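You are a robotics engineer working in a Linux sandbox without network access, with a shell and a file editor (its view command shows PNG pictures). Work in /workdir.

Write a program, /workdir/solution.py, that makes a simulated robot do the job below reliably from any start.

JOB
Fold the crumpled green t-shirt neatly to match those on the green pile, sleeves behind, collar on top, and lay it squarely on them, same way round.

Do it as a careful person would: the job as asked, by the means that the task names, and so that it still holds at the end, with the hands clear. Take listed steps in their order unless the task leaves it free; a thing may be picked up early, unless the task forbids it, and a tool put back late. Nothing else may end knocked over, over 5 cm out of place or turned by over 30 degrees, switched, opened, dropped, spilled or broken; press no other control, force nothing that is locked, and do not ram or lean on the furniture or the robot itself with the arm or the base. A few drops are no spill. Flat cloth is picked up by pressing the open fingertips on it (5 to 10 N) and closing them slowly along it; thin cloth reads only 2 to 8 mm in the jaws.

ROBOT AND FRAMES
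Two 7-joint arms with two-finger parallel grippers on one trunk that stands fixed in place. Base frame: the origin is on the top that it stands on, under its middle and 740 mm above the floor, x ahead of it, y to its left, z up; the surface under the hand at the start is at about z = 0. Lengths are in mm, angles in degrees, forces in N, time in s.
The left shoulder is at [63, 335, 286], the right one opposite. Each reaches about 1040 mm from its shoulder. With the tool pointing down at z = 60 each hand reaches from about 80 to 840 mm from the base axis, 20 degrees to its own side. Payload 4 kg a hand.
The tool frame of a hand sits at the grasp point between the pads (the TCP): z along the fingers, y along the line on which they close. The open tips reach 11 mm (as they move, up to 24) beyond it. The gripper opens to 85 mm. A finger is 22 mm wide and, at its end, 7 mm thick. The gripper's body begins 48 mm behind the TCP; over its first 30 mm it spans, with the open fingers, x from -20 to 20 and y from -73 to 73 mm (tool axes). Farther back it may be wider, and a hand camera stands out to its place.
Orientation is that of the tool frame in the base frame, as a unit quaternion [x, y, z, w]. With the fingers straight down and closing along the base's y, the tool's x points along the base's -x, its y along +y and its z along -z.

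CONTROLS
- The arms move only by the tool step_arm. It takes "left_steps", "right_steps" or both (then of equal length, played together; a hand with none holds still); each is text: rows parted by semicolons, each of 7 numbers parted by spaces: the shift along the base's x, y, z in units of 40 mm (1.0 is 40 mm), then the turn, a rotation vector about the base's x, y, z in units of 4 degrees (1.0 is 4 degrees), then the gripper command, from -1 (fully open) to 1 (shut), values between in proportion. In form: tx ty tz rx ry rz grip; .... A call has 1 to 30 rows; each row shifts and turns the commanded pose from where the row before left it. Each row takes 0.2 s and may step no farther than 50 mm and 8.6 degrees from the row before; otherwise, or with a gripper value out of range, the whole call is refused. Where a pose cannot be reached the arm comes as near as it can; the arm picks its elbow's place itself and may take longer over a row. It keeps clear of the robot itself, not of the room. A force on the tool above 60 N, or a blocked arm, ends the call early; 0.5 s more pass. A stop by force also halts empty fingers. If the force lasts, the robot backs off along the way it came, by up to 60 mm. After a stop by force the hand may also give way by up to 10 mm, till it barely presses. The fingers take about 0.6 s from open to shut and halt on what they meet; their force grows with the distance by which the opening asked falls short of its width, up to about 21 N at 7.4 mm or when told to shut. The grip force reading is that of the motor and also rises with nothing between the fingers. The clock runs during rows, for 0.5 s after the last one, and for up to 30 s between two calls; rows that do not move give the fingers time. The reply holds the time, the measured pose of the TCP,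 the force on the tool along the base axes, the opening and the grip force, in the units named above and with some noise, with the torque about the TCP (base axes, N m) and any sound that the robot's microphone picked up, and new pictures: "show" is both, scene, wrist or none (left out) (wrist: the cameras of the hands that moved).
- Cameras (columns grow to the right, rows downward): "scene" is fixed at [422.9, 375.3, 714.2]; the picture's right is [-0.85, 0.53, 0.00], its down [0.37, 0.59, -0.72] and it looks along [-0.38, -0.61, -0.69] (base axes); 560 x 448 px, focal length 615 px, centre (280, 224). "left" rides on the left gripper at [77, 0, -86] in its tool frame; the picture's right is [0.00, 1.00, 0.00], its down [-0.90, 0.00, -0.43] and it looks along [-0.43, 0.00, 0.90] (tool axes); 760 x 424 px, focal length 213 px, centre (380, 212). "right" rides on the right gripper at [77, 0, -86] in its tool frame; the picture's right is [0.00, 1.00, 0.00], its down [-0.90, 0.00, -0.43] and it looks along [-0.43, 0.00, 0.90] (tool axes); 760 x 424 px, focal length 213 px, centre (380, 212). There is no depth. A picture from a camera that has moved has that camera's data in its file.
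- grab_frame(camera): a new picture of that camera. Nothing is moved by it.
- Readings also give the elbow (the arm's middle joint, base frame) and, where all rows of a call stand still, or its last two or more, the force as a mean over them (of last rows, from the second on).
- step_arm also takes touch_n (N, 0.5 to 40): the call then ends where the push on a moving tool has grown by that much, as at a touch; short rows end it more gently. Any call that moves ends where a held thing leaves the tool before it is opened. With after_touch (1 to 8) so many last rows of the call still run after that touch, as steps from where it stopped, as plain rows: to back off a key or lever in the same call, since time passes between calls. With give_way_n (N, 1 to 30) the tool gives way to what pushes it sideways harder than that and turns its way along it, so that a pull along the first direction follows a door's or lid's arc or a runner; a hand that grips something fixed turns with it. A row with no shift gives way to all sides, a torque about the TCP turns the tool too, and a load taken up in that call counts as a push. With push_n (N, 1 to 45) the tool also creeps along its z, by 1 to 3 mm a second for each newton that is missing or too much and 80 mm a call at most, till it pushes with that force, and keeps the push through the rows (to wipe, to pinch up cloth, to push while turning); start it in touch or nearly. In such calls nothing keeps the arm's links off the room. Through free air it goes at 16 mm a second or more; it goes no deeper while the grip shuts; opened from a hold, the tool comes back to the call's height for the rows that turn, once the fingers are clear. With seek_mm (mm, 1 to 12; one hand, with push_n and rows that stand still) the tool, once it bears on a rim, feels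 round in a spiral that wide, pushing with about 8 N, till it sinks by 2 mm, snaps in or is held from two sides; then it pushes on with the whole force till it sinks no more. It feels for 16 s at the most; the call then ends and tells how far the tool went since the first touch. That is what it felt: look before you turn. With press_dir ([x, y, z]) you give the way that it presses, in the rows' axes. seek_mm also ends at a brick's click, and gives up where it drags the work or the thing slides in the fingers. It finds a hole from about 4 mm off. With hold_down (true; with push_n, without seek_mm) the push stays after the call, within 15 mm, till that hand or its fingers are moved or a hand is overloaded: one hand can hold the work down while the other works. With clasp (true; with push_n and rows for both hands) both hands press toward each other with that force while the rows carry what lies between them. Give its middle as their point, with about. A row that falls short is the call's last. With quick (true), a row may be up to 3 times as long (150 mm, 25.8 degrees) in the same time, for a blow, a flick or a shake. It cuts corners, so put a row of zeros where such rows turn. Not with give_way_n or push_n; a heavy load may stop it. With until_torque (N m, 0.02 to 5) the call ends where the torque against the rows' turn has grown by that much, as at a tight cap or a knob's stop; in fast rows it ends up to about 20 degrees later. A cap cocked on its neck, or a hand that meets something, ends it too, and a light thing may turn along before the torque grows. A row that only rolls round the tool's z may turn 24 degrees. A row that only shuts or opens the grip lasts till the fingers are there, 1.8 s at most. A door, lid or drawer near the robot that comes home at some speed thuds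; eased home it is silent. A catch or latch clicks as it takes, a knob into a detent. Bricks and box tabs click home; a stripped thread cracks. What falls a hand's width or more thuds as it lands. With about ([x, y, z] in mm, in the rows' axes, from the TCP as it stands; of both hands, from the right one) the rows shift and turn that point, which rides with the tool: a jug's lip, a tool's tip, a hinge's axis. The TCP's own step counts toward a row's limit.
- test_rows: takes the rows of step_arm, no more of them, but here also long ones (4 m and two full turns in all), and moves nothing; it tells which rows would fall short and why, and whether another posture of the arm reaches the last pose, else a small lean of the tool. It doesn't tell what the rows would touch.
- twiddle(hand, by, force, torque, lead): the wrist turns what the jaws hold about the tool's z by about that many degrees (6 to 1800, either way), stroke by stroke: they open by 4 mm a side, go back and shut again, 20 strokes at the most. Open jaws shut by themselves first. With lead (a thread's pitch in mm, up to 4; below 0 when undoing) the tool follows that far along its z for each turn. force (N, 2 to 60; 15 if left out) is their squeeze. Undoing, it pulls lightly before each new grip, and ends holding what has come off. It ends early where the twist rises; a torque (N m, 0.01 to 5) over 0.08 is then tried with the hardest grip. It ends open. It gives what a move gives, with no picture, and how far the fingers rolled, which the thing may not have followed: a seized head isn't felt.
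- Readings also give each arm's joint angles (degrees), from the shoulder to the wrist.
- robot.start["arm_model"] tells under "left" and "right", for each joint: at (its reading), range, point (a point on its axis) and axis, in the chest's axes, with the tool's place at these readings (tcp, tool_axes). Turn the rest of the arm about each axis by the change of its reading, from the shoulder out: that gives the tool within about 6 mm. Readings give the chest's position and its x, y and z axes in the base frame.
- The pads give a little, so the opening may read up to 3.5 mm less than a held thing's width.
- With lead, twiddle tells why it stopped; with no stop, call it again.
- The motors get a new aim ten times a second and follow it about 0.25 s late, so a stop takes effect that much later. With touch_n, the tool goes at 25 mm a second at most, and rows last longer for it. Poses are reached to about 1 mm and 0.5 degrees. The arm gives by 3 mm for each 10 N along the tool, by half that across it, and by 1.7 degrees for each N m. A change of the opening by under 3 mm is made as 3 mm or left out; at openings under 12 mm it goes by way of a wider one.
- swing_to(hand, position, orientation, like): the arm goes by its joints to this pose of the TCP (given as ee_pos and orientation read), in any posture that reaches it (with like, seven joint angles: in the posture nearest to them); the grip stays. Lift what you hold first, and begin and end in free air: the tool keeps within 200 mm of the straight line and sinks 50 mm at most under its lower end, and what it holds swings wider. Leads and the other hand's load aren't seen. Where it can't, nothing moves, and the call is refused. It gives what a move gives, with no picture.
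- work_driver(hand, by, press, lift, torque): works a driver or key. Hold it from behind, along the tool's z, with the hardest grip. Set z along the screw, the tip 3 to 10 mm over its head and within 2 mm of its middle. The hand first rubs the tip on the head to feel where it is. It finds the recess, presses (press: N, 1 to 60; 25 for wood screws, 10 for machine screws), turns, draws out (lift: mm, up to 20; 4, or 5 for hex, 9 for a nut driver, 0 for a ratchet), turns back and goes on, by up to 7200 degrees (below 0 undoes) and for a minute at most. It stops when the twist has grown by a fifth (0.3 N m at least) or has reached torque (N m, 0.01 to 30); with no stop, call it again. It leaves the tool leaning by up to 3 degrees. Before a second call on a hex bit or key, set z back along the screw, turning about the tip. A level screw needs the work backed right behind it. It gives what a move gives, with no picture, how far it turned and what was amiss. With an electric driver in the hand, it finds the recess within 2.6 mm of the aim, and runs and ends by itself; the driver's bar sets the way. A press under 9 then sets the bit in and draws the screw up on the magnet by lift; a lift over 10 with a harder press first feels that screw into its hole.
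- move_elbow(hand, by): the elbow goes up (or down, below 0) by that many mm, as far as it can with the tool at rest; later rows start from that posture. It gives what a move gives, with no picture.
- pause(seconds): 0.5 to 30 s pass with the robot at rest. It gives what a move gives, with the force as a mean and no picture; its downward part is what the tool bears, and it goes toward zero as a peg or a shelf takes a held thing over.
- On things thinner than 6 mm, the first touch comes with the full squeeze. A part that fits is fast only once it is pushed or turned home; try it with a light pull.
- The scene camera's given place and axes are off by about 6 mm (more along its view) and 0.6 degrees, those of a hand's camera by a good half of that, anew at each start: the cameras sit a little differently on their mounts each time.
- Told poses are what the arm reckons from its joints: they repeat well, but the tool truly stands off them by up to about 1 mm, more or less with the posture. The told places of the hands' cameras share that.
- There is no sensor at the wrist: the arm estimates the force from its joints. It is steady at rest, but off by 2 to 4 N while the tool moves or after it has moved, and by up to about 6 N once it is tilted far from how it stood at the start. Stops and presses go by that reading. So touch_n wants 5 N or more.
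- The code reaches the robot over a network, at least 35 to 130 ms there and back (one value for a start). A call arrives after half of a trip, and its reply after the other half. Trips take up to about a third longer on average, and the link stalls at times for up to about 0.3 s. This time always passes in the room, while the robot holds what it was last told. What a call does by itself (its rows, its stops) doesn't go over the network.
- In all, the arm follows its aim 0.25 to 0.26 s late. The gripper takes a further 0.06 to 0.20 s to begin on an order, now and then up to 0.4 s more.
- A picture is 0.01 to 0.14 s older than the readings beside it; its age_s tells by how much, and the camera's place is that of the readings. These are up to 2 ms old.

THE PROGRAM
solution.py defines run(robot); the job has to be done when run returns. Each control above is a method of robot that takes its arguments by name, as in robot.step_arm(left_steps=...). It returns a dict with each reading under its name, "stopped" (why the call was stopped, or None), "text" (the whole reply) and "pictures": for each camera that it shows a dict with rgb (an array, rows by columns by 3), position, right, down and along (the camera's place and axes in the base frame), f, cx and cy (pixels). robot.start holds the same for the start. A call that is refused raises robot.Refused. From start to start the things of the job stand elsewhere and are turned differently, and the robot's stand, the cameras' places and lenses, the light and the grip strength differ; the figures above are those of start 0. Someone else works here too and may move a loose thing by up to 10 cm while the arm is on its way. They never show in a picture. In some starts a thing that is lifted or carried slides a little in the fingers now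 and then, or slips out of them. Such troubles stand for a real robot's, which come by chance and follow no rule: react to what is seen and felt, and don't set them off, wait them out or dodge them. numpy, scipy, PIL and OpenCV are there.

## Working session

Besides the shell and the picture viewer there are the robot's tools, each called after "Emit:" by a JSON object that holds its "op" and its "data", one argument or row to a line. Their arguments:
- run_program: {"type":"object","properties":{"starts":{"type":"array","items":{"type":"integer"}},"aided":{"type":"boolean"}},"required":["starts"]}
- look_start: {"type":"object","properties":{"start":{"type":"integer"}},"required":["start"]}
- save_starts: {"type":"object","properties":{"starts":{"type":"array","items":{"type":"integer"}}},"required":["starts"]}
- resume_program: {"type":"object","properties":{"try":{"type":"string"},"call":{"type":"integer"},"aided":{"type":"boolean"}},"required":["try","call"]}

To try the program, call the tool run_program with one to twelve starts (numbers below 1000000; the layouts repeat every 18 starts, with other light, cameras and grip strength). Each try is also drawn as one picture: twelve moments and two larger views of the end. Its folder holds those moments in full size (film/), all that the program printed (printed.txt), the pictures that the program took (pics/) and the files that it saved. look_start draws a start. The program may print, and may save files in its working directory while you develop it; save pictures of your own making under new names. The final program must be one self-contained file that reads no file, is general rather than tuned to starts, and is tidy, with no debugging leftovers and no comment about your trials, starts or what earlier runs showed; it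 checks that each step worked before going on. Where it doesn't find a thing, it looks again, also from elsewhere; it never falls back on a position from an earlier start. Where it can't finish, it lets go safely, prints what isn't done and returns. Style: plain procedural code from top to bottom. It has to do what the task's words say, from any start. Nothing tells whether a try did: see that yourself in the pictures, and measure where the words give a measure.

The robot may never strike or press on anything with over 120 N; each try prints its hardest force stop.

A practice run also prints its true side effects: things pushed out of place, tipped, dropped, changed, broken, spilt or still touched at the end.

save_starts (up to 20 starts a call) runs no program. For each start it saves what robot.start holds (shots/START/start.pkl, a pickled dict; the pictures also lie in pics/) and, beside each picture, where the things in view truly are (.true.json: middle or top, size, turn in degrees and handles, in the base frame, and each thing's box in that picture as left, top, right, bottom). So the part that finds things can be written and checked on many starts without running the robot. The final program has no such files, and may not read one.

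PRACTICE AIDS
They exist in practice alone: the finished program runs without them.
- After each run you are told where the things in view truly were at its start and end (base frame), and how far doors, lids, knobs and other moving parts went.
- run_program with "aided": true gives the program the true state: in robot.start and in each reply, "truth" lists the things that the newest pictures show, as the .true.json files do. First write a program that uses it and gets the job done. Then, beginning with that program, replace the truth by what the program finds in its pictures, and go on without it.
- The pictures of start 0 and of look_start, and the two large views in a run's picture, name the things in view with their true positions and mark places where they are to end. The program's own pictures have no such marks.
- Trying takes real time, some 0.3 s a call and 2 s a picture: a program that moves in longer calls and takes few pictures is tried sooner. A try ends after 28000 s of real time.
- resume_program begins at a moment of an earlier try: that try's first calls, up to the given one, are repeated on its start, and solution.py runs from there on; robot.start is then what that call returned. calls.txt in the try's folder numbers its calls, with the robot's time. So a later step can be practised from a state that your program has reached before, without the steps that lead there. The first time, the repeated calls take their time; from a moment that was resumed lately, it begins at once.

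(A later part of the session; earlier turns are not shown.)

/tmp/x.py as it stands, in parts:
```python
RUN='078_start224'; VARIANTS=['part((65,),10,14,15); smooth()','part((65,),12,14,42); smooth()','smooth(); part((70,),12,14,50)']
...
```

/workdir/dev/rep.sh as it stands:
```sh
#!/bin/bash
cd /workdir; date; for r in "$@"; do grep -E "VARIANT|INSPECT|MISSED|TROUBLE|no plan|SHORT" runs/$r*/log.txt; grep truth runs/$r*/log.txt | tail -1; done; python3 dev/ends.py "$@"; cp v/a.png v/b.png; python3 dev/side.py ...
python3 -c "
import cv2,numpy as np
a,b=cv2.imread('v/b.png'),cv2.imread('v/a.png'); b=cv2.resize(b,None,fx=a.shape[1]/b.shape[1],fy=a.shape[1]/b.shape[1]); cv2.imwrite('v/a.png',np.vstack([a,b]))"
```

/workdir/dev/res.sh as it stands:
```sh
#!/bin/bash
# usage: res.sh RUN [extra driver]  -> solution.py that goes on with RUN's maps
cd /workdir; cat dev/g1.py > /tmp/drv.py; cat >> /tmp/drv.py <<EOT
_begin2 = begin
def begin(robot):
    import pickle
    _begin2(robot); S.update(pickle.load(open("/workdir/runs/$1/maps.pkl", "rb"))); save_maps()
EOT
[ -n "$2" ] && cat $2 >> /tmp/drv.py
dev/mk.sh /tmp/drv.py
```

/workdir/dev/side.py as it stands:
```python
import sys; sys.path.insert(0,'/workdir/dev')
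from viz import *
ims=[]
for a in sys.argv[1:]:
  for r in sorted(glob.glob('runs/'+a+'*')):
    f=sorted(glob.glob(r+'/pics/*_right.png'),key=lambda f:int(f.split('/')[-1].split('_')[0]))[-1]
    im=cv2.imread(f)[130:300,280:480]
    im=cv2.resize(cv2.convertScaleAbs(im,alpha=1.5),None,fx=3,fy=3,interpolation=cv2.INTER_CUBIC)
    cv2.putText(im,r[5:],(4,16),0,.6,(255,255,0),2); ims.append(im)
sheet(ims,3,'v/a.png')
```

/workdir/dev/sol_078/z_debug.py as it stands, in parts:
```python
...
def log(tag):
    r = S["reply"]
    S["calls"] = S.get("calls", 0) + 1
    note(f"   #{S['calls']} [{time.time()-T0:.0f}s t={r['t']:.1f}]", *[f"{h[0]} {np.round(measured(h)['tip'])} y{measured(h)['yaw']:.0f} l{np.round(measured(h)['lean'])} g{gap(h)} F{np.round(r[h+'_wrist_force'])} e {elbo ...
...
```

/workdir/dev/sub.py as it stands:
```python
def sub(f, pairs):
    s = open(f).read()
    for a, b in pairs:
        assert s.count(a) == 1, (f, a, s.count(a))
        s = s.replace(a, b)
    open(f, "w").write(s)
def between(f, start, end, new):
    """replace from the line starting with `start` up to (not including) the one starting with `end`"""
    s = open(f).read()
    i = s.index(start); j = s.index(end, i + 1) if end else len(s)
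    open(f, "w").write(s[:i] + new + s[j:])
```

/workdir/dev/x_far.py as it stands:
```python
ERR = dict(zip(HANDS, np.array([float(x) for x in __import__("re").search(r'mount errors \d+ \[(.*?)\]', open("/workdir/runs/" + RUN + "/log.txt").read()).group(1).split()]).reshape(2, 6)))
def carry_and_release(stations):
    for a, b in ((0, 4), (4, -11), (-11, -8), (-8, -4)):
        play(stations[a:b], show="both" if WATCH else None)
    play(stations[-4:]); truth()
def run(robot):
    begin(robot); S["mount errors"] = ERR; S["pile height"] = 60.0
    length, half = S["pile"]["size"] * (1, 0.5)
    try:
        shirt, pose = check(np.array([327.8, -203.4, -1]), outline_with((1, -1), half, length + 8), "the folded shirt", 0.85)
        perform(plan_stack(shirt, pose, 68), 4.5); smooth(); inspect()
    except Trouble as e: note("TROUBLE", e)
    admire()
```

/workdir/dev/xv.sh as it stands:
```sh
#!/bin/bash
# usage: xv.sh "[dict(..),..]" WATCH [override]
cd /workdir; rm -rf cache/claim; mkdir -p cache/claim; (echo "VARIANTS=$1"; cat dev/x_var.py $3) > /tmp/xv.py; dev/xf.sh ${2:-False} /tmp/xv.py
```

Emit:
{"op": "resume_program", "data": {
  "try": "078_start224",
  "call": 133,
  "aided": true
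}}

```text
start 224: the program ran to its end; ended at 410 s after 10 calls; force stops 0; side effects: none; picture: runs/084_start224/film.png
truly, at the start (base frame, mm): green t-shirt middle [268.0, -318.0, 22.0], its own corners (two of the hem, then the upper outer ends) [[200.0, -342.0, 17.0], [213.0, -313.0, 2.0], [262.0, -346.0, 1.0], [253.0, -203.0, 1.0]], the middle of its top edge [306.0, -315.0, 4.0], 23% lying open; folded green t-shirt middle [284.0, -632.0, 51.0], turned -90.0 degrees; folded purple t-shirt middle [554.0, -496.0, 30.0], turned -89.0 degrees; folded green t-shirt middle [279.0, -631.0, 30.0], turned -89.0 degrees; peg basket middle [575.0, 60.0, 25.0], turned -90.0 degrees; folded purple t-shirt middle [560.0, -502.0, 10.0], turned -91.0 degrees; folded green t-shirt middle [285.0, -637.0, 10.0], turned -91.0 degrees
truly, at the end (base frame, mm): green t-shirt middle [285.0, -632.0, 75.0], its own corners (two of the hem, then the upper outer ends) [[377.0, -603.0, 71.0], [372.0, -694.0, 71.0], [305.0, -608.0, 82.0], [308.0, -675.0, 71.0]], the middle of its top edge [369.0, -629.0, 68.0], 26% lying open; folded green t-shirt middle [284.0, -632.0, 51.0], turned -90.0 degrees; folded purple t-shirt middle [554.0, -496.0, 30.0], turned -89.0 degrees; folded green t-shirt middle [279.0, -631.0, 30.0], turned -89.0 degrees; folded green t-shirt middle [285.0, -637.0, 10.0], turned -91.0 degrees; folded purple t-shirt middle [560.0, -502.0, 10.0], turned -91.0 degrees; guest tray middle [305.0, 280.0, 13.0], turned -90.0 degrees; guest soap middle [315.0, 492.0, 26.0], turned -94.0 degrees; guest soap middle [225.0, 460.0, 26.0], turned -99.0 degrees; guest soap middle [225.0, 524.0, 26.0], turned -89.0 degrees; guest soap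 middle [315.0, 556.0, 26.0], turned -84.0 degrees; guest soap middle [225.0, 588.0, 26.0], turned -79.0 degrees
lies on the pile smooth(); part((70,),12,14,50)
```

```bash
cd /workdir; dev/rep.sh 082 083 084; grep "#" runs/082*/log.txt | cut -d'|' -f2 | cut -c1-70 | head -4
```

```text
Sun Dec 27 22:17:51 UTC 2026
VARIANT part((65,),10,14,15); smooth()
INSPECT 89 57 474 542 overhang 7 shift [ 0.3 -2.4] creased 0.0
   truth [[374, -602, 71], [372, -695, 71], [303, -610, 83], [308, -677, 71]] neck [363.0, -627.0, 68.0] open 0.26 top 100.0
VARIANT part((65,),12,14,42); smooth()
INSPECT 87 57 484 542 overhang 4 shift [ 2.7 -7.1] creased 0.0
   truth [[374, -602, 71], [372, -694, 72], [303, -607, 82], [306, -674, 71]] neck [361.0, -627.0, 67.0] open 0.26 top 99.0
VARIANT smooth(); part((70,),12,14,50)
INSPECT 87 57 511 542 overhang 5 shift [ -3.9 -12.9] creased 0.0
   truth [[377, -603, 71], [372, -694, 71], [305, -608, 82], [308, -675, 71]] neck [369.0, -629.0, 68.0] open 0.26 top 98.0
 r [ 218. -632.  145.] y181 l[ 0. -0.] g13.9 F[ 0.  0. -1.] e -21 j -4
 r [ 218. -632.   71.] y181 l[ 0. -0.] g13.9 F[0. 2. 4.] e -27 j -52 2
 r [ 218. -632.   71.] y181 l[ 0. -0.] g13.9 F[0. 2. 5.] e -27 j -52 2
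 r [ 218. -632.  120.] y181 l[ 0. -0.] g13.9 F[-3. -0. -0.] e -24 j -5
```

View /workdir/v/a.png

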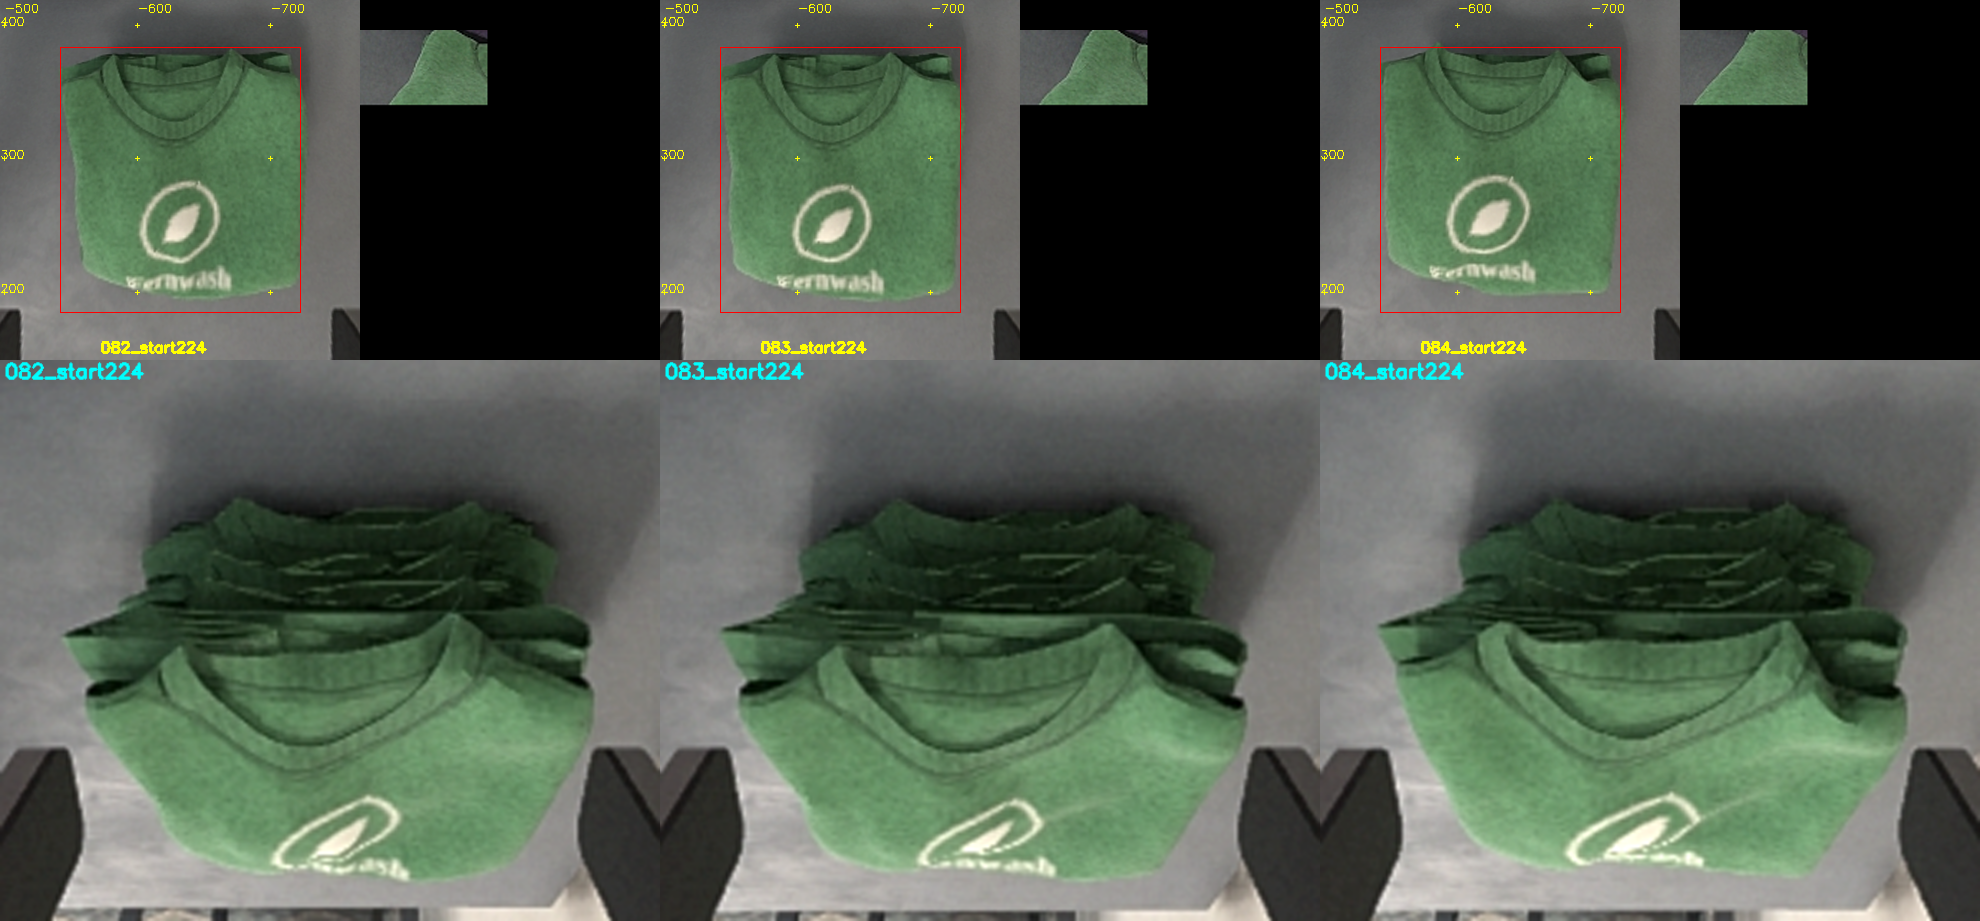

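```bash
cd /workdir; python3 - <<'EOF'
import sys; sys.path.insert(0,'dev')
from sub import *
sub('dev/x_far.py',[('np.array([327.8, -203.4, -1])','np.array([float(x) for x in __import__("re").findall(r"CHECK the folded shirt \\[(.*?)\\]", open("/workdir/runs/" + RUN + "/log.txt").read())[-1].split()])')])
EOF
cat > dev/xf.sh <<'EOF'
#!/bin/bash
cd /workdir; (echo "RUN='$RUN'; WATCH=${1:-True}"; cat dev/x_far.py $2) > /tmp/x.py; dev/res.sh $RUN /tmp/x.py
EOF
RUN=078_start224 dev/xv.sh "[dict(nip=30,v=64,cap=17,drop=6,wide=3,shift=3,fwd=5), dict(nip=38,v=62,cap=17,drop=3,wide=0,shift=0,fwd=5), dict(cap=17,drop=24,wide=3,shift=3,fwd=5)]" False; grep -B3 "CHECK the folded shirt" runs/078_start224/log.txt | tail -4 | cut -c1-200
```

```text
built
   #109 [1294s t=346.9] l [ 521. -160.   96.] y270 l[-1. -4.] g30.4 F[ 0. -1. -2.] e -59 j 55 59 29 49 -29 76 -122 | r [ 527. -287.   94.] y91 l[-1.  4.] g30.0 F[ 0. -0. -1.] e 11 j 1 34 -3 97 -3 50 -
   #110 [1298s t=349.9] l [400. -60. 404.] y179 l[ 1. -1.] g85.1 F[ 1.  0. -1.] e -20 j 55 30 15 45 -8 105 -44 | r [ 399. -363.  401.] y180 l[ 0. -0.] g85.1 F[ 1.  1. -1.] e 10 j -19 4 -15 81 1 95 5 |
   look
CHECK the folded shirt [ 329.3 -229.8    2.4] 0.97 0.962 50:-88/86 110:-89/87 180:-86/86 u 3/203
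```

Emit:
{"op": "resume_program", "data": {
  "try": "078_start224",
  "call": 125,
  "aided": true
}}

```text
start 224: the program ran to its end; ended at 398 s after 18 calls; force stops 0; side effects: none; picture: runs/085_start224/film.png
truly, at the start (base frame, mm): green t-shirt middle [268.0, -318.0, 22.0], its own corners (two of the hem, then the upper outer ends) [[200.0, -342.0, 17.0], [213.0, -313.0, 2.0], [262.0, -346.0, 1.0], [253.0, -203.0, 1.0]], the middle of its top edge [306.0, -315.0, 4.0], 23% lying open; folded green t-shirt middle [284.0, -632.0, 51.0], turned -90.0 degrees; folded purple t-shirt middle [554.0, -496.0, 30.0], turned -89.0 degrees; folded green t-shirt middle [279.0, -631.0, 30.0], turned -89.0 degrees; peg basket middle [575.0, 60.0, 25.0], turned -90.0 degrees; folded purple t-shirt middle [560.0, -502.0, 10.0], turned -91.0 degrees; folded green t-shirt middle [285.0, -637.0, 10.0], turned -91.0 degrees
truly, at the end (base frame, mm): green t-shirt middle [272.0, -636.0, 74.0], its own corners (two of the hem, then the upper outer ends) [[362.0, -603.0, 83.0], [365.0, -695.0, 76.0], [291.0, -610.0, 80.0], [284.0, -682.0, 71.0]], the middle of its top edge [355.0, -630.0, 86.0], 27% lying open; folded green t-shirt middle [284.0, -632.0, 51.0], turned -90.0 degrees; folded purple t-shirt middle [554.0, -496.0, 30.0], turned -89.0 degrees; folded green t-shirt middle [279.0, -631.0, 30.0], turned -89.0 degrees; folded green t-shirt middle [285.0, -637.0, 10.0], turned -91.0 degrees; folded purple t-shirt middle [560.0, -502.0, 10.0], turned -91.0 degrees; guest tray middle [305.0, 280.0, 13.0], turned -90.0 degrees; guest soap middle [315.0, 492.0, 26.0], turned -94.0 degrees; guest soap middle [225.0, 460.0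, 26.0], turned -99.0 degrees; guest soap middle [225.0, 524.0, 26.0], turned -89.0 degrees; guest soap middle [315.0, 556.0, 26.0], turned -84.0 degrees; guest soap middle [225.0, 588.0, 26.0], turned -79.0 degrees
lies on the pile {'nip': 30, 'skew': 0, 'back': 28, 'cap': 17, 'v': 64, 'drop': 6, 'wide': 3, 'rlean': 10, 'rpile': 0, 'shift': 3, 'fwd': 5}
```

Emit:
{"op": "resume_program", "data": {
  "try": "078_start224",
  "call": 125,
  "aided": true
}}

```text
start 224: the program ran to its end; ended at 405 s after 22 calls; force stops 0; side effects: none; picture: runs/086_start224/film.png
truly, at the start (base frame, mm): green t-shirt middle [268.0, -318.0, 22.0], its own corners (two of the hem, then the upper outer ends) [[200.0, -342.0, 17.0], [213.0, -313.0, 2.0], [262.0, -346.0, 1.0], [253.0, -203.0, 1.0]], the middle of its top edge [306.0, -315.0, 4.0], 23% lying open; folded green t-shirt middle [284.0, -632.0, 51.0], turned -90.0 degrees; folded purple t-shirt middle [554.0, -496.0, 30.0], turned -89.0 degrees; folded green t-shirt middle [279.0, -631.0, 30.0], turned -89.0 degrees; peg basket middle [575.0, 60.0, 25.0], turned -90.0 degrees; folded purple t-shirt middle [560.0, -502.0, 10.0], turned -91.0 degrees; folded green t-shirt middle [285.0, -637.0, 10.0], turned -91.0 degrees
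truly, at the end (base frame, mm): green t-shirt middle [266.0, -639.0, 74.0], its own corners (two of the hem, then the upper outer ends) [[355.0, -608.0, 75.0], [360.0, -701.0, 75.0], [280.0, -606.0, 76.0], [272.0, -684.0, 76.0]], the middle of its top edge [355.0, -627.0, 80.0], 27% lying open; folded green t-shirt middle [284.0, -632.0, 51.0], turned -90.0 degrees; folded purple t-shirt middle [554.0, -496.0, 30.0], turned -89.0 degrees; folded green t-shirt middle [279.0, -631.0, 30.0], turned -89.0 degrees; folded purple t-shirt middle [560.0, -502.0, 10.0], turned -91.0 degrees; folded green t-shirt middle [285.0, -637.0, 10.0], turned -91.0 degrees; guest tray middle [305.0, 280.0, 13.0], turned -90.0 degrees; guest soap middle [315.0, 492.0, 26.0], turned -94.0 degrees; guest soap middle [225.0, 460.0, 26.0], turned -99.0 degrees; guest soap middle [225.0, 524.0, 26.0], turned -89.0 degrees; guest soap middle [315.0, 556.0, 26.0], turned -84.0 degrees; guest soap middle [225.0, 588.0, 26.0], turned -79.0 degrees
lies on the pile {'nip': 38, 'skew': 0, 'back': 28, 'cap': 17, 'v': 62, 'drop': 3, 'wide': 0, 'rlean': 10, 'rpile': 0, 'shift': 0, 'fwd': 5}
```

Emit:
{"op": "resume_program", "data": {
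  "try": "078_start224",
  "call": 125,
  "aided": true
}}

```text
start 224: the program ran to its end; ended at 394 s after 18 calls; force stops 0; side effects: none; picture: runs/087_start224/film.png
truly, at the start (base frame, mm): green t-shirt middle [268.0, -318.0, 22.0], its own corners (two of the hem, then the upper outer ends) [[200.0, -342.0, 17.0], [213.0, -313.0, 2.0], [262.0, -346.0, 1.0], [253.0, -203.0, 1.0]], the middle of its top edge [306.0, -315.0, 4.0], 23% lying open; folded green t-shirt middle [284.0, -632.0, 51.0], turned -90.0 degrees; folded purple t-shirt middle [554.0, -496.0, 30.0], turned -89.0 degrees; folded green t-shirt middle [279.0, -631.0, 30.0], turned -89.0 degrees; peg basket middle [575.0, 60.0, 25.0], turned -90.0 degrees; folded purple t-shirt middle [560.0, -502.0, 10.0], turned -91.0 degrees; folded green t-shirt middle [285.0, -637.0, 10.0], turned -91.0 degrees
truly, at the end (base frame, mm): green t-shirt middle [274.0, -633.0, 75.0], its own corners (two of the hem, then the upper outer ends) [[363.0, -600.0, 77.0], [363.0, -688.0, 78.0], [293.0, -605.0, 81.0], [286.0, -678.0, 72.0]], the middle of its top edge [358.0, -619.0, 77.0], 26% lying open; folded green t-shirt middle [284.0, -632.0, 51.0], turned -90.0 degrees; folded purple t-shirt middle [554.0, -496.0, 30.0], turned -89.0 degrees; folded green t-shirt middle [279.0, -631.0, 30.0], turned -89.0 degrees; folded purple t-shirt middle [560.0, -502.0, 10.0], turned -91.0 degrees; folded green t-shirt middle [285.0, -637.0, 10.0], turned -91.0 degrees; guest tray middle [305.0, 280.0, 13.0], turned -90.0 degrees; guest soap middle [315.0, 492.0, 26.0], turned -94.0 degrees; guest soap middle [225.0, 460.0, 26.0], turned -99.0 degrees; guest soap middle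 [225.0, 524.0, 26.0], turned -89.0 degrees; guest soap middle [315.0, 556.0, 26.0], turned -84.0 degrees; guest soap middle [225.0, 588.0, 26.0], turned -79.0 degrees
lies on the pile {'nip': 10, 'skew': 0, 'back': 28, 'cap': 17, 'v': 68, 'drop': 24, 'wide': 3, 'rlean': 10, 'rpile': 0, 'shift': 3, 'fwd': 5}
```

```bash
cd /workdir; dev/rep.sh 085 086 087
```

```text
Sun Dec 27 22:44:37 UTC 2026
VARIANT {'nip': 30, 'skew': 0, 'back': 28, 'cap': 17, 'v': 64, 'drop': 6, 'wide': 3, 'rlean': 10, 'rpile': 0, 'shift': 3, 'fwd': 5}
INSPECT 84 57 495 542 overhang 7 shift [11.2 -2.6] creased 0.0
   truth [[362, -603, 83], [365, -695, 76], [291, -610, 80], [284, -682, 71]] neck [355.0, -630.0, 86.0] open 0.27 top 95.0
VARIANT {'nip': 38, 'skew': 0, 'back': 28, 'cap': 17, 'v': 62, 'drop': 3, 'wide': 0, 'rlean': 10, 'rpile': 0, 'shift': 0, 'fwd': 5}
MISSED NIP ['left'] [4.0]
INSPECT 84 57 478 542 overhang 11 shift [18.6 -2.1] creased 0.001
   truth [[355, -608, 75], [360, -701, 75], [280, -606, 76], [272, -684, 76]] neck [355.0, -627.0, 80.0] open 0.27 top 100.0
VARIANT {'nip': 10, 'skew': 0, 'back': 28, 'cap': 17, 'v': 68, 'drop': 24, 'wide': 3, 'rlean': 10, 'rpile': 0, 'shift': 3, 'fwd': 5}
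INSPECT 86 57 479 542 overhang 5 shift [10.8 -7.9] creased 0.0
   truth [[363, -600, 77], [363, -688, 78], [293, -605, 81], [286, -678, 72]] neck [358.0, -619.0, 77.0] open 0.26 top 100.0
```

View /workdir/v/a.png

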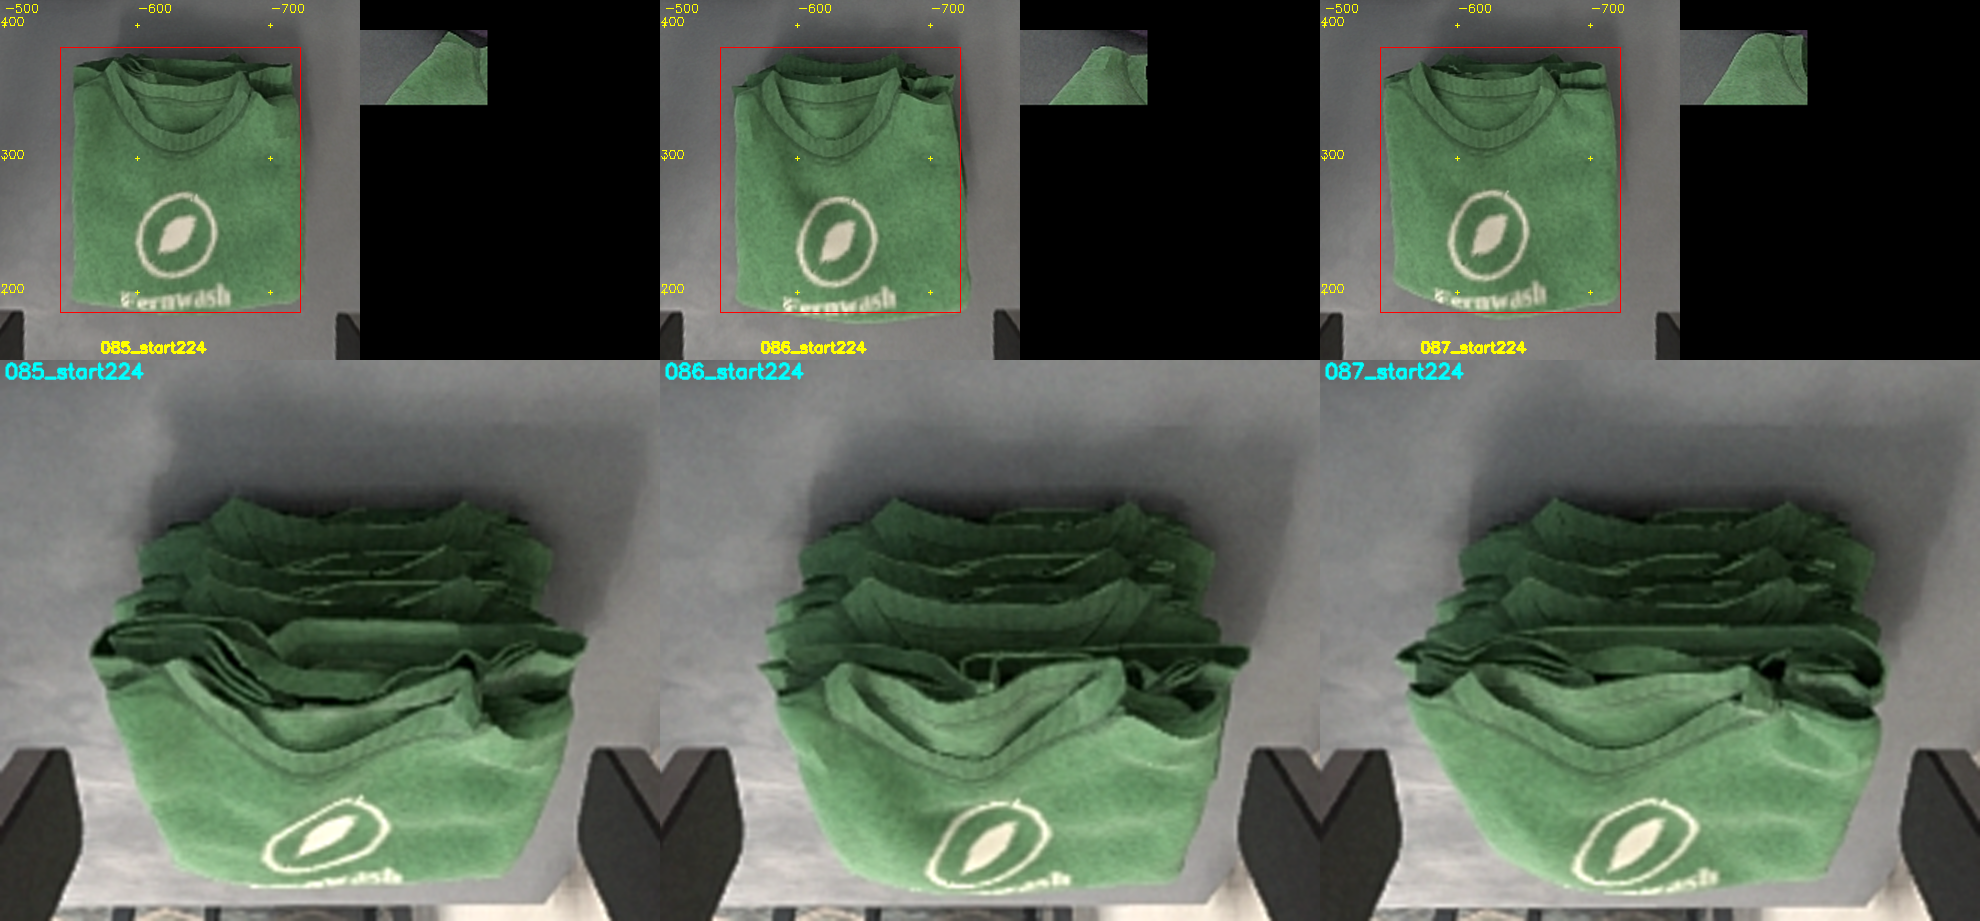

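```bash
cd /workdir; sed -n 1,14p runs/085*/log.txt | cut -c1-215; grep "^pile" runs/078_start224/log.txt; diff -r sol dev/sol_078 && echo same; for r in runs/078*; do echo $r $(grep "CHECK the folded" $r/log.txt | tail -1 | sed 's/.* u //') $(grep -A9 "CHECK the folded" $r/log.txt | tail -10 | grep -E "r \[ *[0-9.-]+ +-[0-9.]+ +7[5-9]\.\]" | grep -oE "[lr] \[[^]]*\] y[0-9]+ l\[[^]]*\] g[0-9.]+"); done
```

```text
VARIANT {'nip': 30, 'skew': 0, 'back': 28, 'cap': 17, 'v': 64, 'drop': 6, 'wide': 3, 'rlean': 10, 'rpile': 0, 'shift': 3, 'fwd': 5}
   #1 [785s t=351.1] l [399. -62. 401.] y180 l[ 1. -1.] g85.1 F[ 0.  1. -0.] e -21 j 56 30 16 45 -8 104 -44 | r [ 400. -363.  399.] y180 l[-0.  0.] g85.1 F[-1. -1. -1.] e 10 j -19 5 -14 80 1 95 4 |
   truth [[357, -201, 5], [364, -297, 15], [420, -197, 9], [424, -271, 11]] neck [345.0, -224.0, 2.0] open 0.29 top 36.0
CHECK the folded shirt [ 329.  -229.9    2.4] 0.97 0.954 50:-88/86 110:-89/88 180:-86/85 u 3/204
   chosen 1 -22 26 [(272, array([  6.9, -29.7])), (272, array([ 6. , 10.3]))]
   #2 [788s t=354.9] l [ 357. -166.   99.] y273 l[  7. -30.] g64.4 F[ 0. -0.  2.] e -11 j 56 33 6 110 -61 18 -89 | r [ 367. -297.   99.] y272 l[ 6. 10.] g55.1 F[-1.  3.  1.] e 49 j -27 17 -26 132 -6 27 100 |
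   #3 [790s t=356.2] l [ 357. -167.   32.] y272 l[  7. -30.] g64.4 F[ 1. -1.  1.] e 94 j 35 45 -26 111 -75 -4 -65 | r [ 367. -297.   32.] y272 l[ 6. 10.] g55.1 F[-1. -0.  2.] e 62 j -22 29 -21 137 -2 10 98 |
   #4 [797s t=358.1] l [ 357. -167.    4.] y272 l[  7. -30.] g64.4 F[ 0. -2.  4.] e 139 j 28 52 -36 111 -65 -14 -70 | r [ 368. -297.    1.] y272 l[ 6. 10.] g55.1 F[0. 1. 3.] e 65 j -20 35 -19 138 -1 3 98 |
   #5 [813s t=360.6] l [ 387. -166.   18.] y272 l[  7. -30.] g6.9 F[-0. -2.  2.] e 69 j 37 46 -18 108 -74 3 -64 | r [ 393. -296.   16.] y272 l[ 6. 10.] g7.6 F[-2.  1.  0.] e 61 j -19 33 -19 133 -1 10 96 |
   #6 [830s t=364.0] l [ 501. -161.  249.] y272 l[  6. -30.] g6.9 F[ 0. -2.  1.] e -46 j 52 33 22 78 -40 54 -108 | r [ 508. -292.  248.] y272 l[ 6. 10.] g7.3 F[-1.  1. -2.] e 41 j -20 18 -22 94 -3 63 92 |
   #7 [857s t=369.1] l [ 169. -569.  249.] y254 l[-13. -46.] g5.0 F[ 0. -3.  1.] e -15 j 78 62 13 31 -44 51 -133 | r [ 170. -703.  249.] y263 l[-17.  -1.] g7.3 F[3. 2. 0.] e 3 j -60 18 2 93 15 77 140 |
   #8 [872s t=371.6] l [ 269. -568.  176.] y260 l[ -9. -48.] g5.0 F[-1. -2.  1.] e -11 j 71 67 10 33 -47 44 -127 | r [ 270. -702.  172.] y270 l[-22.  -1.] g7.3 F[-2.  2.  1.] e 8 j -49 33 -1 88 18 75 131 |
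   #9 [894s t=374.5] l [ 321. -568.   84.] y263 l[ -6. -49.] g5.0 F[-0. -3.  4.] e -6 j 67 76 7 30 -49 38 -122 | r [ 321. -702.   77.] y270 l[-28.  -1.] g7.3 F[2. 2. 5.] e 1 j -41 48 1 81 18 73 123 |
   #10 [907s t=377.4] l [ 375. -567.  172.] y263 l[  9. -48.] g37.0 F[-1. -4.  3.] e -24 j 72 69 19 31 -41 36 -132 | r [ 376. -701.  161.] y270 l[-12.  -0.] g36.0 F[-0.  2.  0.] e 16 j -47 36 -4 79 11 73 129 |
pile 57 (array([ 282.1, -631.5, -179.5]), array([194.6, 176.2]))
pile 58 (array([ 281.7, -632.4, -179.5]), array([193.8, 174.4]))
same
runs/078_start216 2/204
runs/078_start220 -1/206 l [ 307. -567. 85.] y262 l[-11. -51.] g6.9 r [ 311. -706. 78.] y269 l[-28. 0.] g7.6
runs/078_start222 -4/204 l [ 365. -415. 84.] y269 l[-19. -32.] g7.7 r [ 364. -551. 79.] y269 l[-28. 10.] g7.2
runs/078_start223 2/208 l [ 308. -563. 86.] y262 l[-11. -51.] g6.4 r [ 309. -707. 76.] y270 l[-28. 1.] g6.7
runs/078_start224 3/203 l [ 323. -563. 89.] y263 l[-10. -51.] g5.3 r [ 323. -707. 78.] y270 l[-28. -0.] g6.3
runs/078_start231 -1/206 l [ 316. -415. 82.] y266 l[-21. -28.] g7.8 r [ 316. -550. 79.] y269 l[-28. 11.] g9.6
runs/078_start232 -2/203 l [ 368. -513. 88.] y255 l[-16. -49.] g4.3 r [ 367. -653. 79.] y270 l[-28. -0.] g6.5
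runs/078_start233 -3/204
runs/078_start238 -4/205 l [ 305. -565. 88.] y263 l[-11. -51.] g7.6 r [ 306. -705. 78.] y270 l[-28. 0.] g7.2
runs/078_start241 -0/212 l [ 300. -566. 84.] y262 l[-12. -50.] g9.2 r [ 304. -705. 77.] y270 l[-29. 0.] g8.0
runs/078_start242 1/205 l [ 313. -565. 87.] y263 l[-11. -51.] g6.5 r [ 318. -706. 78.] y270 l[-28. -1.] g7.6
runs/078_start250 -6/205 l [ 359. -515. 83.] y255 l[-16. -48.] g8.1 r [ 358. -653. 77.] y270 l[-28. -0.] g8.9
```

```bash
cd /workdir; ls; wc -l sol/*; cat sol/d_fold.py
```

```text
cache
dev
pics
runs
shots
sol
solution.py
start0
v
  422 sol/a_motion.py
  390 sol/b_vision.py
  467 sol/c_task.py
  272 sol/d_fold.py
   86 sol/z_debug.py
 1637 total


# ---------------------------------------------------------------- folding

def fold_route(poses, line, land, lean):
    """Stations that carry the held edge over a fold line, given as a pose whose axis points to that edge.

    The hands tip over with the cloth: early where that takes an arm toward its own side, else late.
    """
    out = heading(line[2])
    stations = []
    for t in np.arange(1, 7) / 6:
        stations.append({})
        for h, p in poses.items():
            radius = local(line, p["tip"][:2])[0]
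            xy = p["tip"][:2] - out * radius * (1 - math.cos(math.pi * t))
            z = 6 + (land - 6) * t + (3 + 0.8 * radius) * math.sin(math.pi * t)
            share = t ** (2.5 ** (out[1] * SIDE[h]))
            yaw = p["yaw"] + 2 * t * wrap(line[2] + 180 - p["inward"])
            stations[-1][h] = to(xy, z, yaw, p["lean"] * (1 - share) + (p["wanted"] + out * lean) * share, speed=25)
    return with_release(stations, dict.fromkeys(HANDS, -out))


def fold_over(choices, line, land, leans, thickness=HOLDING):
    """Folds the cloth over a line with the best of these holds."""
    if not perform(choose(choices, lambda held, lean: fold_route(held, line, land, lean), leans), thickness):
        raise Trouble("the hands cannot reach the edge that is to be folded")


def outline_with(folded, half, length=LENGTH):
    """The shirt's outline with these sides folded in, and folded to this length."""
    return np.c_[OUTLINE[:, 0].clip(0, length), OUTLINE[:, 1].clip(-half if -1 in folded else -999, half if 1 in folded else 999)]


def check(pose, outline, what, least_fit):
    """Looks whether the shirt has this outline, wherever it lies; gives its patch and its pose."""
    views, shirt = look()
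    shift = GRID[shirt].mean(axis=0) - GRID[drawn(placed(pose, outline))].mean(axis=0)
    pose, fit = settle(shirt, closed(outline), pose + (*shift, 0))
    share = overlap(shirt, placed(pose, outline))
    note("CHECK", what, pose, round(fit, 2), round(share, 3), widths(shirt, pose))
    snap(f"{what} {fit:.2f} {share:.3f}", views, 4, None, [placed(pose, closed(outline))])
    if share < 0.88 or fit < least_fit:
        raise Trouble(what + " did not come out right")
    return shirt, pose


def fold_side(shirt, pose, side, half):
    """Folds a side in, one hand at the cuff and one at the hem."""
    out = pose[2] + 90 * side
    cuff, hem = (edge_along(shirt, placed(pose, (u, 0)), heading(out)) for u in (118, LENGTH - 27))
    choices = []
    for h, k in OTHER.items():
        choices += combined({h: [hold for lean in (0, 15) for hold in holds(h, (cuff, out + 180), 19, lean * heading(pose[2]))],
                             k: [hold for skew in (0, 15, 30) for hold in holds(k, (hem, out + 180 + side * skew), 19, cost=skew)]})
    fold_over(choices, np.array([*placed(pose, (100, side * (half + 2))), out - 2 * side]), 14, (32, 22, 12))


def ends_of(shirt, pose, direction):
    """For each hand, the point of the narrowed shirt's far (direction 0) or near end (180) on that hand's side."""
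    return {h: edge_along(shirt, placed(pose, (140, 62 * SIDE[h])), heading(pose[2] + direction), 300) for h in HANDS}


def far_holds(shirt, pose):
    """The ways in which both hands can hold the far end of the narrowed shirt, leaning apart."""
    return combined({h: [hold for skew in (0, 25) for lean in (10, 20) for hold in
                         holds(h, (edge, pose[2] + 180 + skew * SIDE[h]), 22, lean * heading(pose[2] - 90 * SIDE[h]), cost=skew)]
                     for h, edge in ends_of(shirt, pose, 0).items()})


def fold_in_half(shirt, pose):
    """Lays the hem, with the sides that lie on it, just behind the shoulders."""
    middle = local(pose, [edge for direction in (0, 180) for edge in ends_of(shirt, pose, direction).values()])[:, 0].mean()
    fold_over(far_holds(shirt, pose), np.array([*placed(pose, (middle + 15, 0)), pose[2]]), 22, (22, 12), 2.1)


def slide_out(shirt, pose, distance):
    """Draws the folded shirt away from the robot by its fold."""
    def route(poses, _):
        stations = [{h: to(p["tip"][:2] + distance * t * heading(pose[2]), z, lean=p["lean"], speed=15) for h, p in poses.items()} for t, z in ((0.2, 20), (1, 8))]
        return with_release(stations, dict.fromkeys(HANDS, heading(pose[2])), 18, 18)

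    if not perform(choose(far_holds(shirt, pose), route)):
        raise Trouble("the hands cannot reach the folded shirt")


def find_pile_again():
    """Measures the pile anew, since it may have been moved."""
    pile = measure_pile(S["pile"]["pose"][:2])
    if pile:
        S["pile"] = pile
    else:
        look()
        find_pile(pictures())
    S["pile height"] = felt_height(S["pile"]["pose"][:2], S["pile"]["top"])


def fold(shirt, pose):
    """Folds the flat shirt to the size of the pile; gives its pose."""
    length, half = S["pile"]["size"] * (1, 0.5)
    folded = []
    for side in (1, -1):
        fold_side(shirt, pose, side, half)
        folded.append(side)
        shirt, pose = check(pose, outline_with(folded, half), "a side fold", 0.6)
    fold_in_half(shirt, pose)
    return check(pose, outline_with(folded, half, length + 8), "the last fold", 0.85)[1]


# ---------------------------------------------------------------- onto the pile

def stack_route(poses, package, hang, leans):
    """Stations that lift the folded shirt by its shoulders and lay it on the pile, turned over.

    Each hand has two leans for the pile: one toward the other hand, and one back toward the fold. An arm at full
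    stretch leans so far that it wrings its corner up and inward, so that hand goes lower and the other farther out.
    """
    pile, top = S["pile"]["pose"], S["pile height"]
    turn = wrap(pile[2] + 180 - package[2])
    held = {h: local(package, p["tip"][:2]) for h, p in poses.items()}
    across = heading(pile[2] + 90)
    stretch = {h: max(0, abs(tilt_at(h, upright(placed(pile, held[h] * (1, -1)), top)) @ across) - 25) / 18 for h in HANDS}
    stations = [{h: to(placed(package, (u + along * hang, v)), up * hang, speed=25) for h, (u, v) in held.items()}
                for along, up in ((0.1, 0.35), (0.4, 0.8), (0.8, 1.15))]
    stations.append({h: to(z=top + hang + 45, rows=3) for h in HANDS})
    way = [(hang / 2, hang + 45, 0.2), (hang + 8, hang + 45, 0.6), (hang + 8, hang, 0.6)]
    way += [(hang * (1 - math.sin(a)), 17 + (hang - 19) * math.cos(a), 0.6 + 0.8 * a / math.pi) for a in np.radians([20, 40, 55, 70, 82, 90])]
    for along, z, t in way:
        stations.append({})
        for h, p in poses.items():
            xy = placed(pile, held[h] * (1, -1) + (along + 6 * max(stretch.values()), -8 * SIDE[h] * stretch[OTHER[h]]))
            lean = placed((0, 0, pile[2]), (min(t * leans[h][1], 32 - 15 * stretch[h]), SIDE[h] * leans[h][0]))
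            edge = 11 * abs(pointing(tilt_at(h, dict(upright(xy, top + z), lean=lean)))[:2] @ across)
            height = top + z + edge - 14 * stretch[h] * (z - 17) / hang
            stations[-1][h] = to(xy, height, untwisted(h, xy, p["yaw"] + turn, 157), lean, speed=30 if z > hang else 20, rows=2)
    return with_release(stations, dict.fromkeys(HANDS, -heading(pile[2])), 55, 36)


def plan_stack(shirt, pose, half_span):
    """Plans to take the folded shirt by shoulders and hem together, the hands nearly upright, and to lay it on the pile."""
    flat = local(pose, GRID[shirt])
    low, high = flat.min(axis=0), flat.max(axis=0)
    package = np.array([*placed(pose, (low + high) / 2), pose[2]])
    options, hang = {h: [] for h in HANDS}, LENGTH - 41 - (high[0] - low[0])
    for h, skew, lean in itertools.product(HANDS, (0, 15), (0, 10)):
        grip, inward = placed(package, ((high[0] - low[0]) / 2 - hang, half_span * SIDE[h])), pose[2] - skew * SIDE[h]
        edge = edge_along(shirt, grip, -heading(inward)) - 3 * heading(inward)
        bite = np.linalg.norm(grip - edge) + 2
        tilt = math.degrees(7 / (bite + 16))  # the outer finger is on the table when the inner one is on all the layers
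        found = holds(h, (edge, inward), bite, lean * heading(inward - 90 * SIDE[h]), tilt, skew / 3)
        options[h] += [hold for hold in found if np.linalg.norm(hold["lean"]) < 16 and in_reach(h, opened(hold, 0)["tip"], hold["lean"])]
    leans = [{"left": (left, back), "right": (right, 28)} for back in (28, 48, 10, 0) for left, right in ((10, 10), (22, 0), (0, 22), (36, 0))]
    return choose(combined(options), lambda held, lean: stack_route(held, package, hang, lean), leans)


def stack(pose):
    """Lays the folded shirt on the pile; where it lies too near the robot for that, it is drawn out first."""
    find_pile_again()
    length, half = S["pile"]["size"] * (1, 0.5)
    for distance in (110, 0):
        shirt, pose = check(pose, outline_with((1, -1), half, length + 8), "the folded shirt", 0.85)
        if any(perform(plan_stack(shirt, pose, half_span), 4.5) for half_span in (68, 74)):
            return
        if distance:
            slide_out(shirt, pose, distance)
    raise Trouble("the hands cannot both reach the pile")


def smooth():
    """Strokes the slack out of the shirt's chest toward the collar, too lightly to shift the pile."""
    pile = S["pile"]["pose"]
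    h = nearer_hand(pile)
    start, end = placed(pile, [(-48, 0), (-76, 0)])
    z = S["pile height"] + 15 + touch_height(upright((0, 0), 0), 85)
    travel(aside({h: upright(start, z + 70, 180 + wrap(pile[2] - 180))}))
    move([{h: to(z=z, speed=15)}, {h: to(z=z, rows=2)}, {h: to(end, speed=6)}, {h: to(end, rows=2)}, {h: to(z=z + 70)}])


def inspect():
    """Checks that the shirt lies smoothly on the pile, within its edges, with the print where the pile has it."""
    pile = S["pile"]
    views, top = look_closely(pile["pose"][:2])
    green = green_map(views, top - 14)[0]
    patch = max(patches(green) or [green], key=lambda patch: (patch & pile["mask"]).sum())
    white = print_on(views, patch, top)
    snap("end", views, top - 14, patch, [placed(pile["pose"], np.array([(1, 1), (1, -1), (-1, -1), (-1, 1), (1, 1)]) * pile["size"] / 2)])
    rise = top - S["pile height"]
    if rise < 8 or len(white) < 0.6 * len(pile["print"]):
        note("INSPECT", top, pile["top"], len(white), len(pile["print"]))
        raise Trouble("the shirt does not lie face up on the pile")
    flat = local(pile["pose"], GRID[patch])
    overhang = max((abs(flat) - pile["size"] / 2).max(), (np.ptp(flat, axis=0) - pile["size"]).max())
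    shift = local(pile["pose"], white.mean(axis=0)) - local(pile["pose"], pile["print"].mean(axis=0))
    note("INSPECT", top, pile["top"], len(white), len(pile["print"]), "overhang", round(overhang), "shift", shift, "creased", round(creased(views, pile["pose"], top), 3))
    if overhang > 22 or abs(shift).max() > 28:
        raise Trouble("the shirt does not lie squarely on the pile")
    if rise > 34 or creased(views, pile["pose"], top) > 0.012:
        raise Trouble("the shirt does not lie smoothly on the pile")


# ---------------------------------------------------------------- the job

def put_down():
    """Lets go of the shirt, if it is held: where it is if that is low over the table, else on a free lane."""
    high = [h for h in HANDS if holding(h) and S["pose"][h]["tip"][2] > 45]
    high = sorted(high, key=lambda h: abs(S["pose"][h]["tip"][1] - S["middle"]))[:1]
    free = [h for h in HANDS if h not in high]
    play([{h: to(gap=max(30, S["pose"][h]["gap"]), rows=4) for h in free}, {h: to(z=max(S["pose"][h]["tip"][2], 180)) for h in free}])
    for h in free:
        untwist(h)
    for h in high:
        stations = drag_route(h)[1:]
        poses = aside({h: arrived(S["pose"][h], stations[0][h])}, stations)
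        move([{h: to(z=max(S["pose"][h]["tip"][2], 300))}])
        travel(poses)
        carry_and_release(stations)


def take_off_pile():
    """Pinches up a shirt that lies badly on the pile, and draws it out on the table."""
    pile = S["pile"]
    h = nearer_hand(pile["pose"])
    for xy in placed(pile["pose"], [(0, 0), (45, 45), (-45, -45), (45, -45), (-45, 45)]):
        travel(aside({h: dict(upright(xy, pile["top"] + 110), gap=50)}))
        move([{h: to(z=pile["top"] + 45)}])
        play([{h: to(z=pile["top"] - 15, speed=5)}], touch_n=6)
        z = S["pose"][h]["tip"][2] - touch_height(upright(xy, 0), 50)
        play([{h: to(z=z, gap=0, rows=6)}, {h: to(rows=3)}, {h: to(z=z + 60, speed=15)}])
        if holding(h):
            put_down()
            return
    raise Trouble("the shirt was not found")


def fetch():
    """Makes sure that the shirt lies on the table."""
    try:
        look()
    except Trouble:
        take_off_pile()


def begin(robot):
    S.update(robot=robot, reply=robot.start, chest=np.array(robot.start["chest position"]), missed=[])
    S["model"] = {h: {key: np.array(value, float) for key, value in robot.start["arm_model"][h].items()} for h in HANDS}
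    S["pose"] = {h: dict(measured(h), gap=gap(h)) for h in HANDS}
    S["middle"] = np.mean([S["pose"][h]["tip"][1] for h in HANDS])


def run(robot):
    begin(robot)
    for attempt in range(ATTEMPTS):
        try:
            if attempt:
                put_down()
            if "spot" in S:
                fetch()
            else:
                survey()
            stack(fold(*spread(attempt > 0)))
            smooth()
            inspect()
            print("The shirt is folded and lies on the pile.")
            return
        except (Trouble, robot.Refused) as trouble:
            note("TROUBLE", trouble)
            print("Starting over:", trouble)
    try:
        put_down()
    except (Trouble, robot.Refused):
        play([dict.fromkeys(HANDS, to(gap=85, rows=4))])
    print("Not done: the shirt is not folded on the pile.")
```

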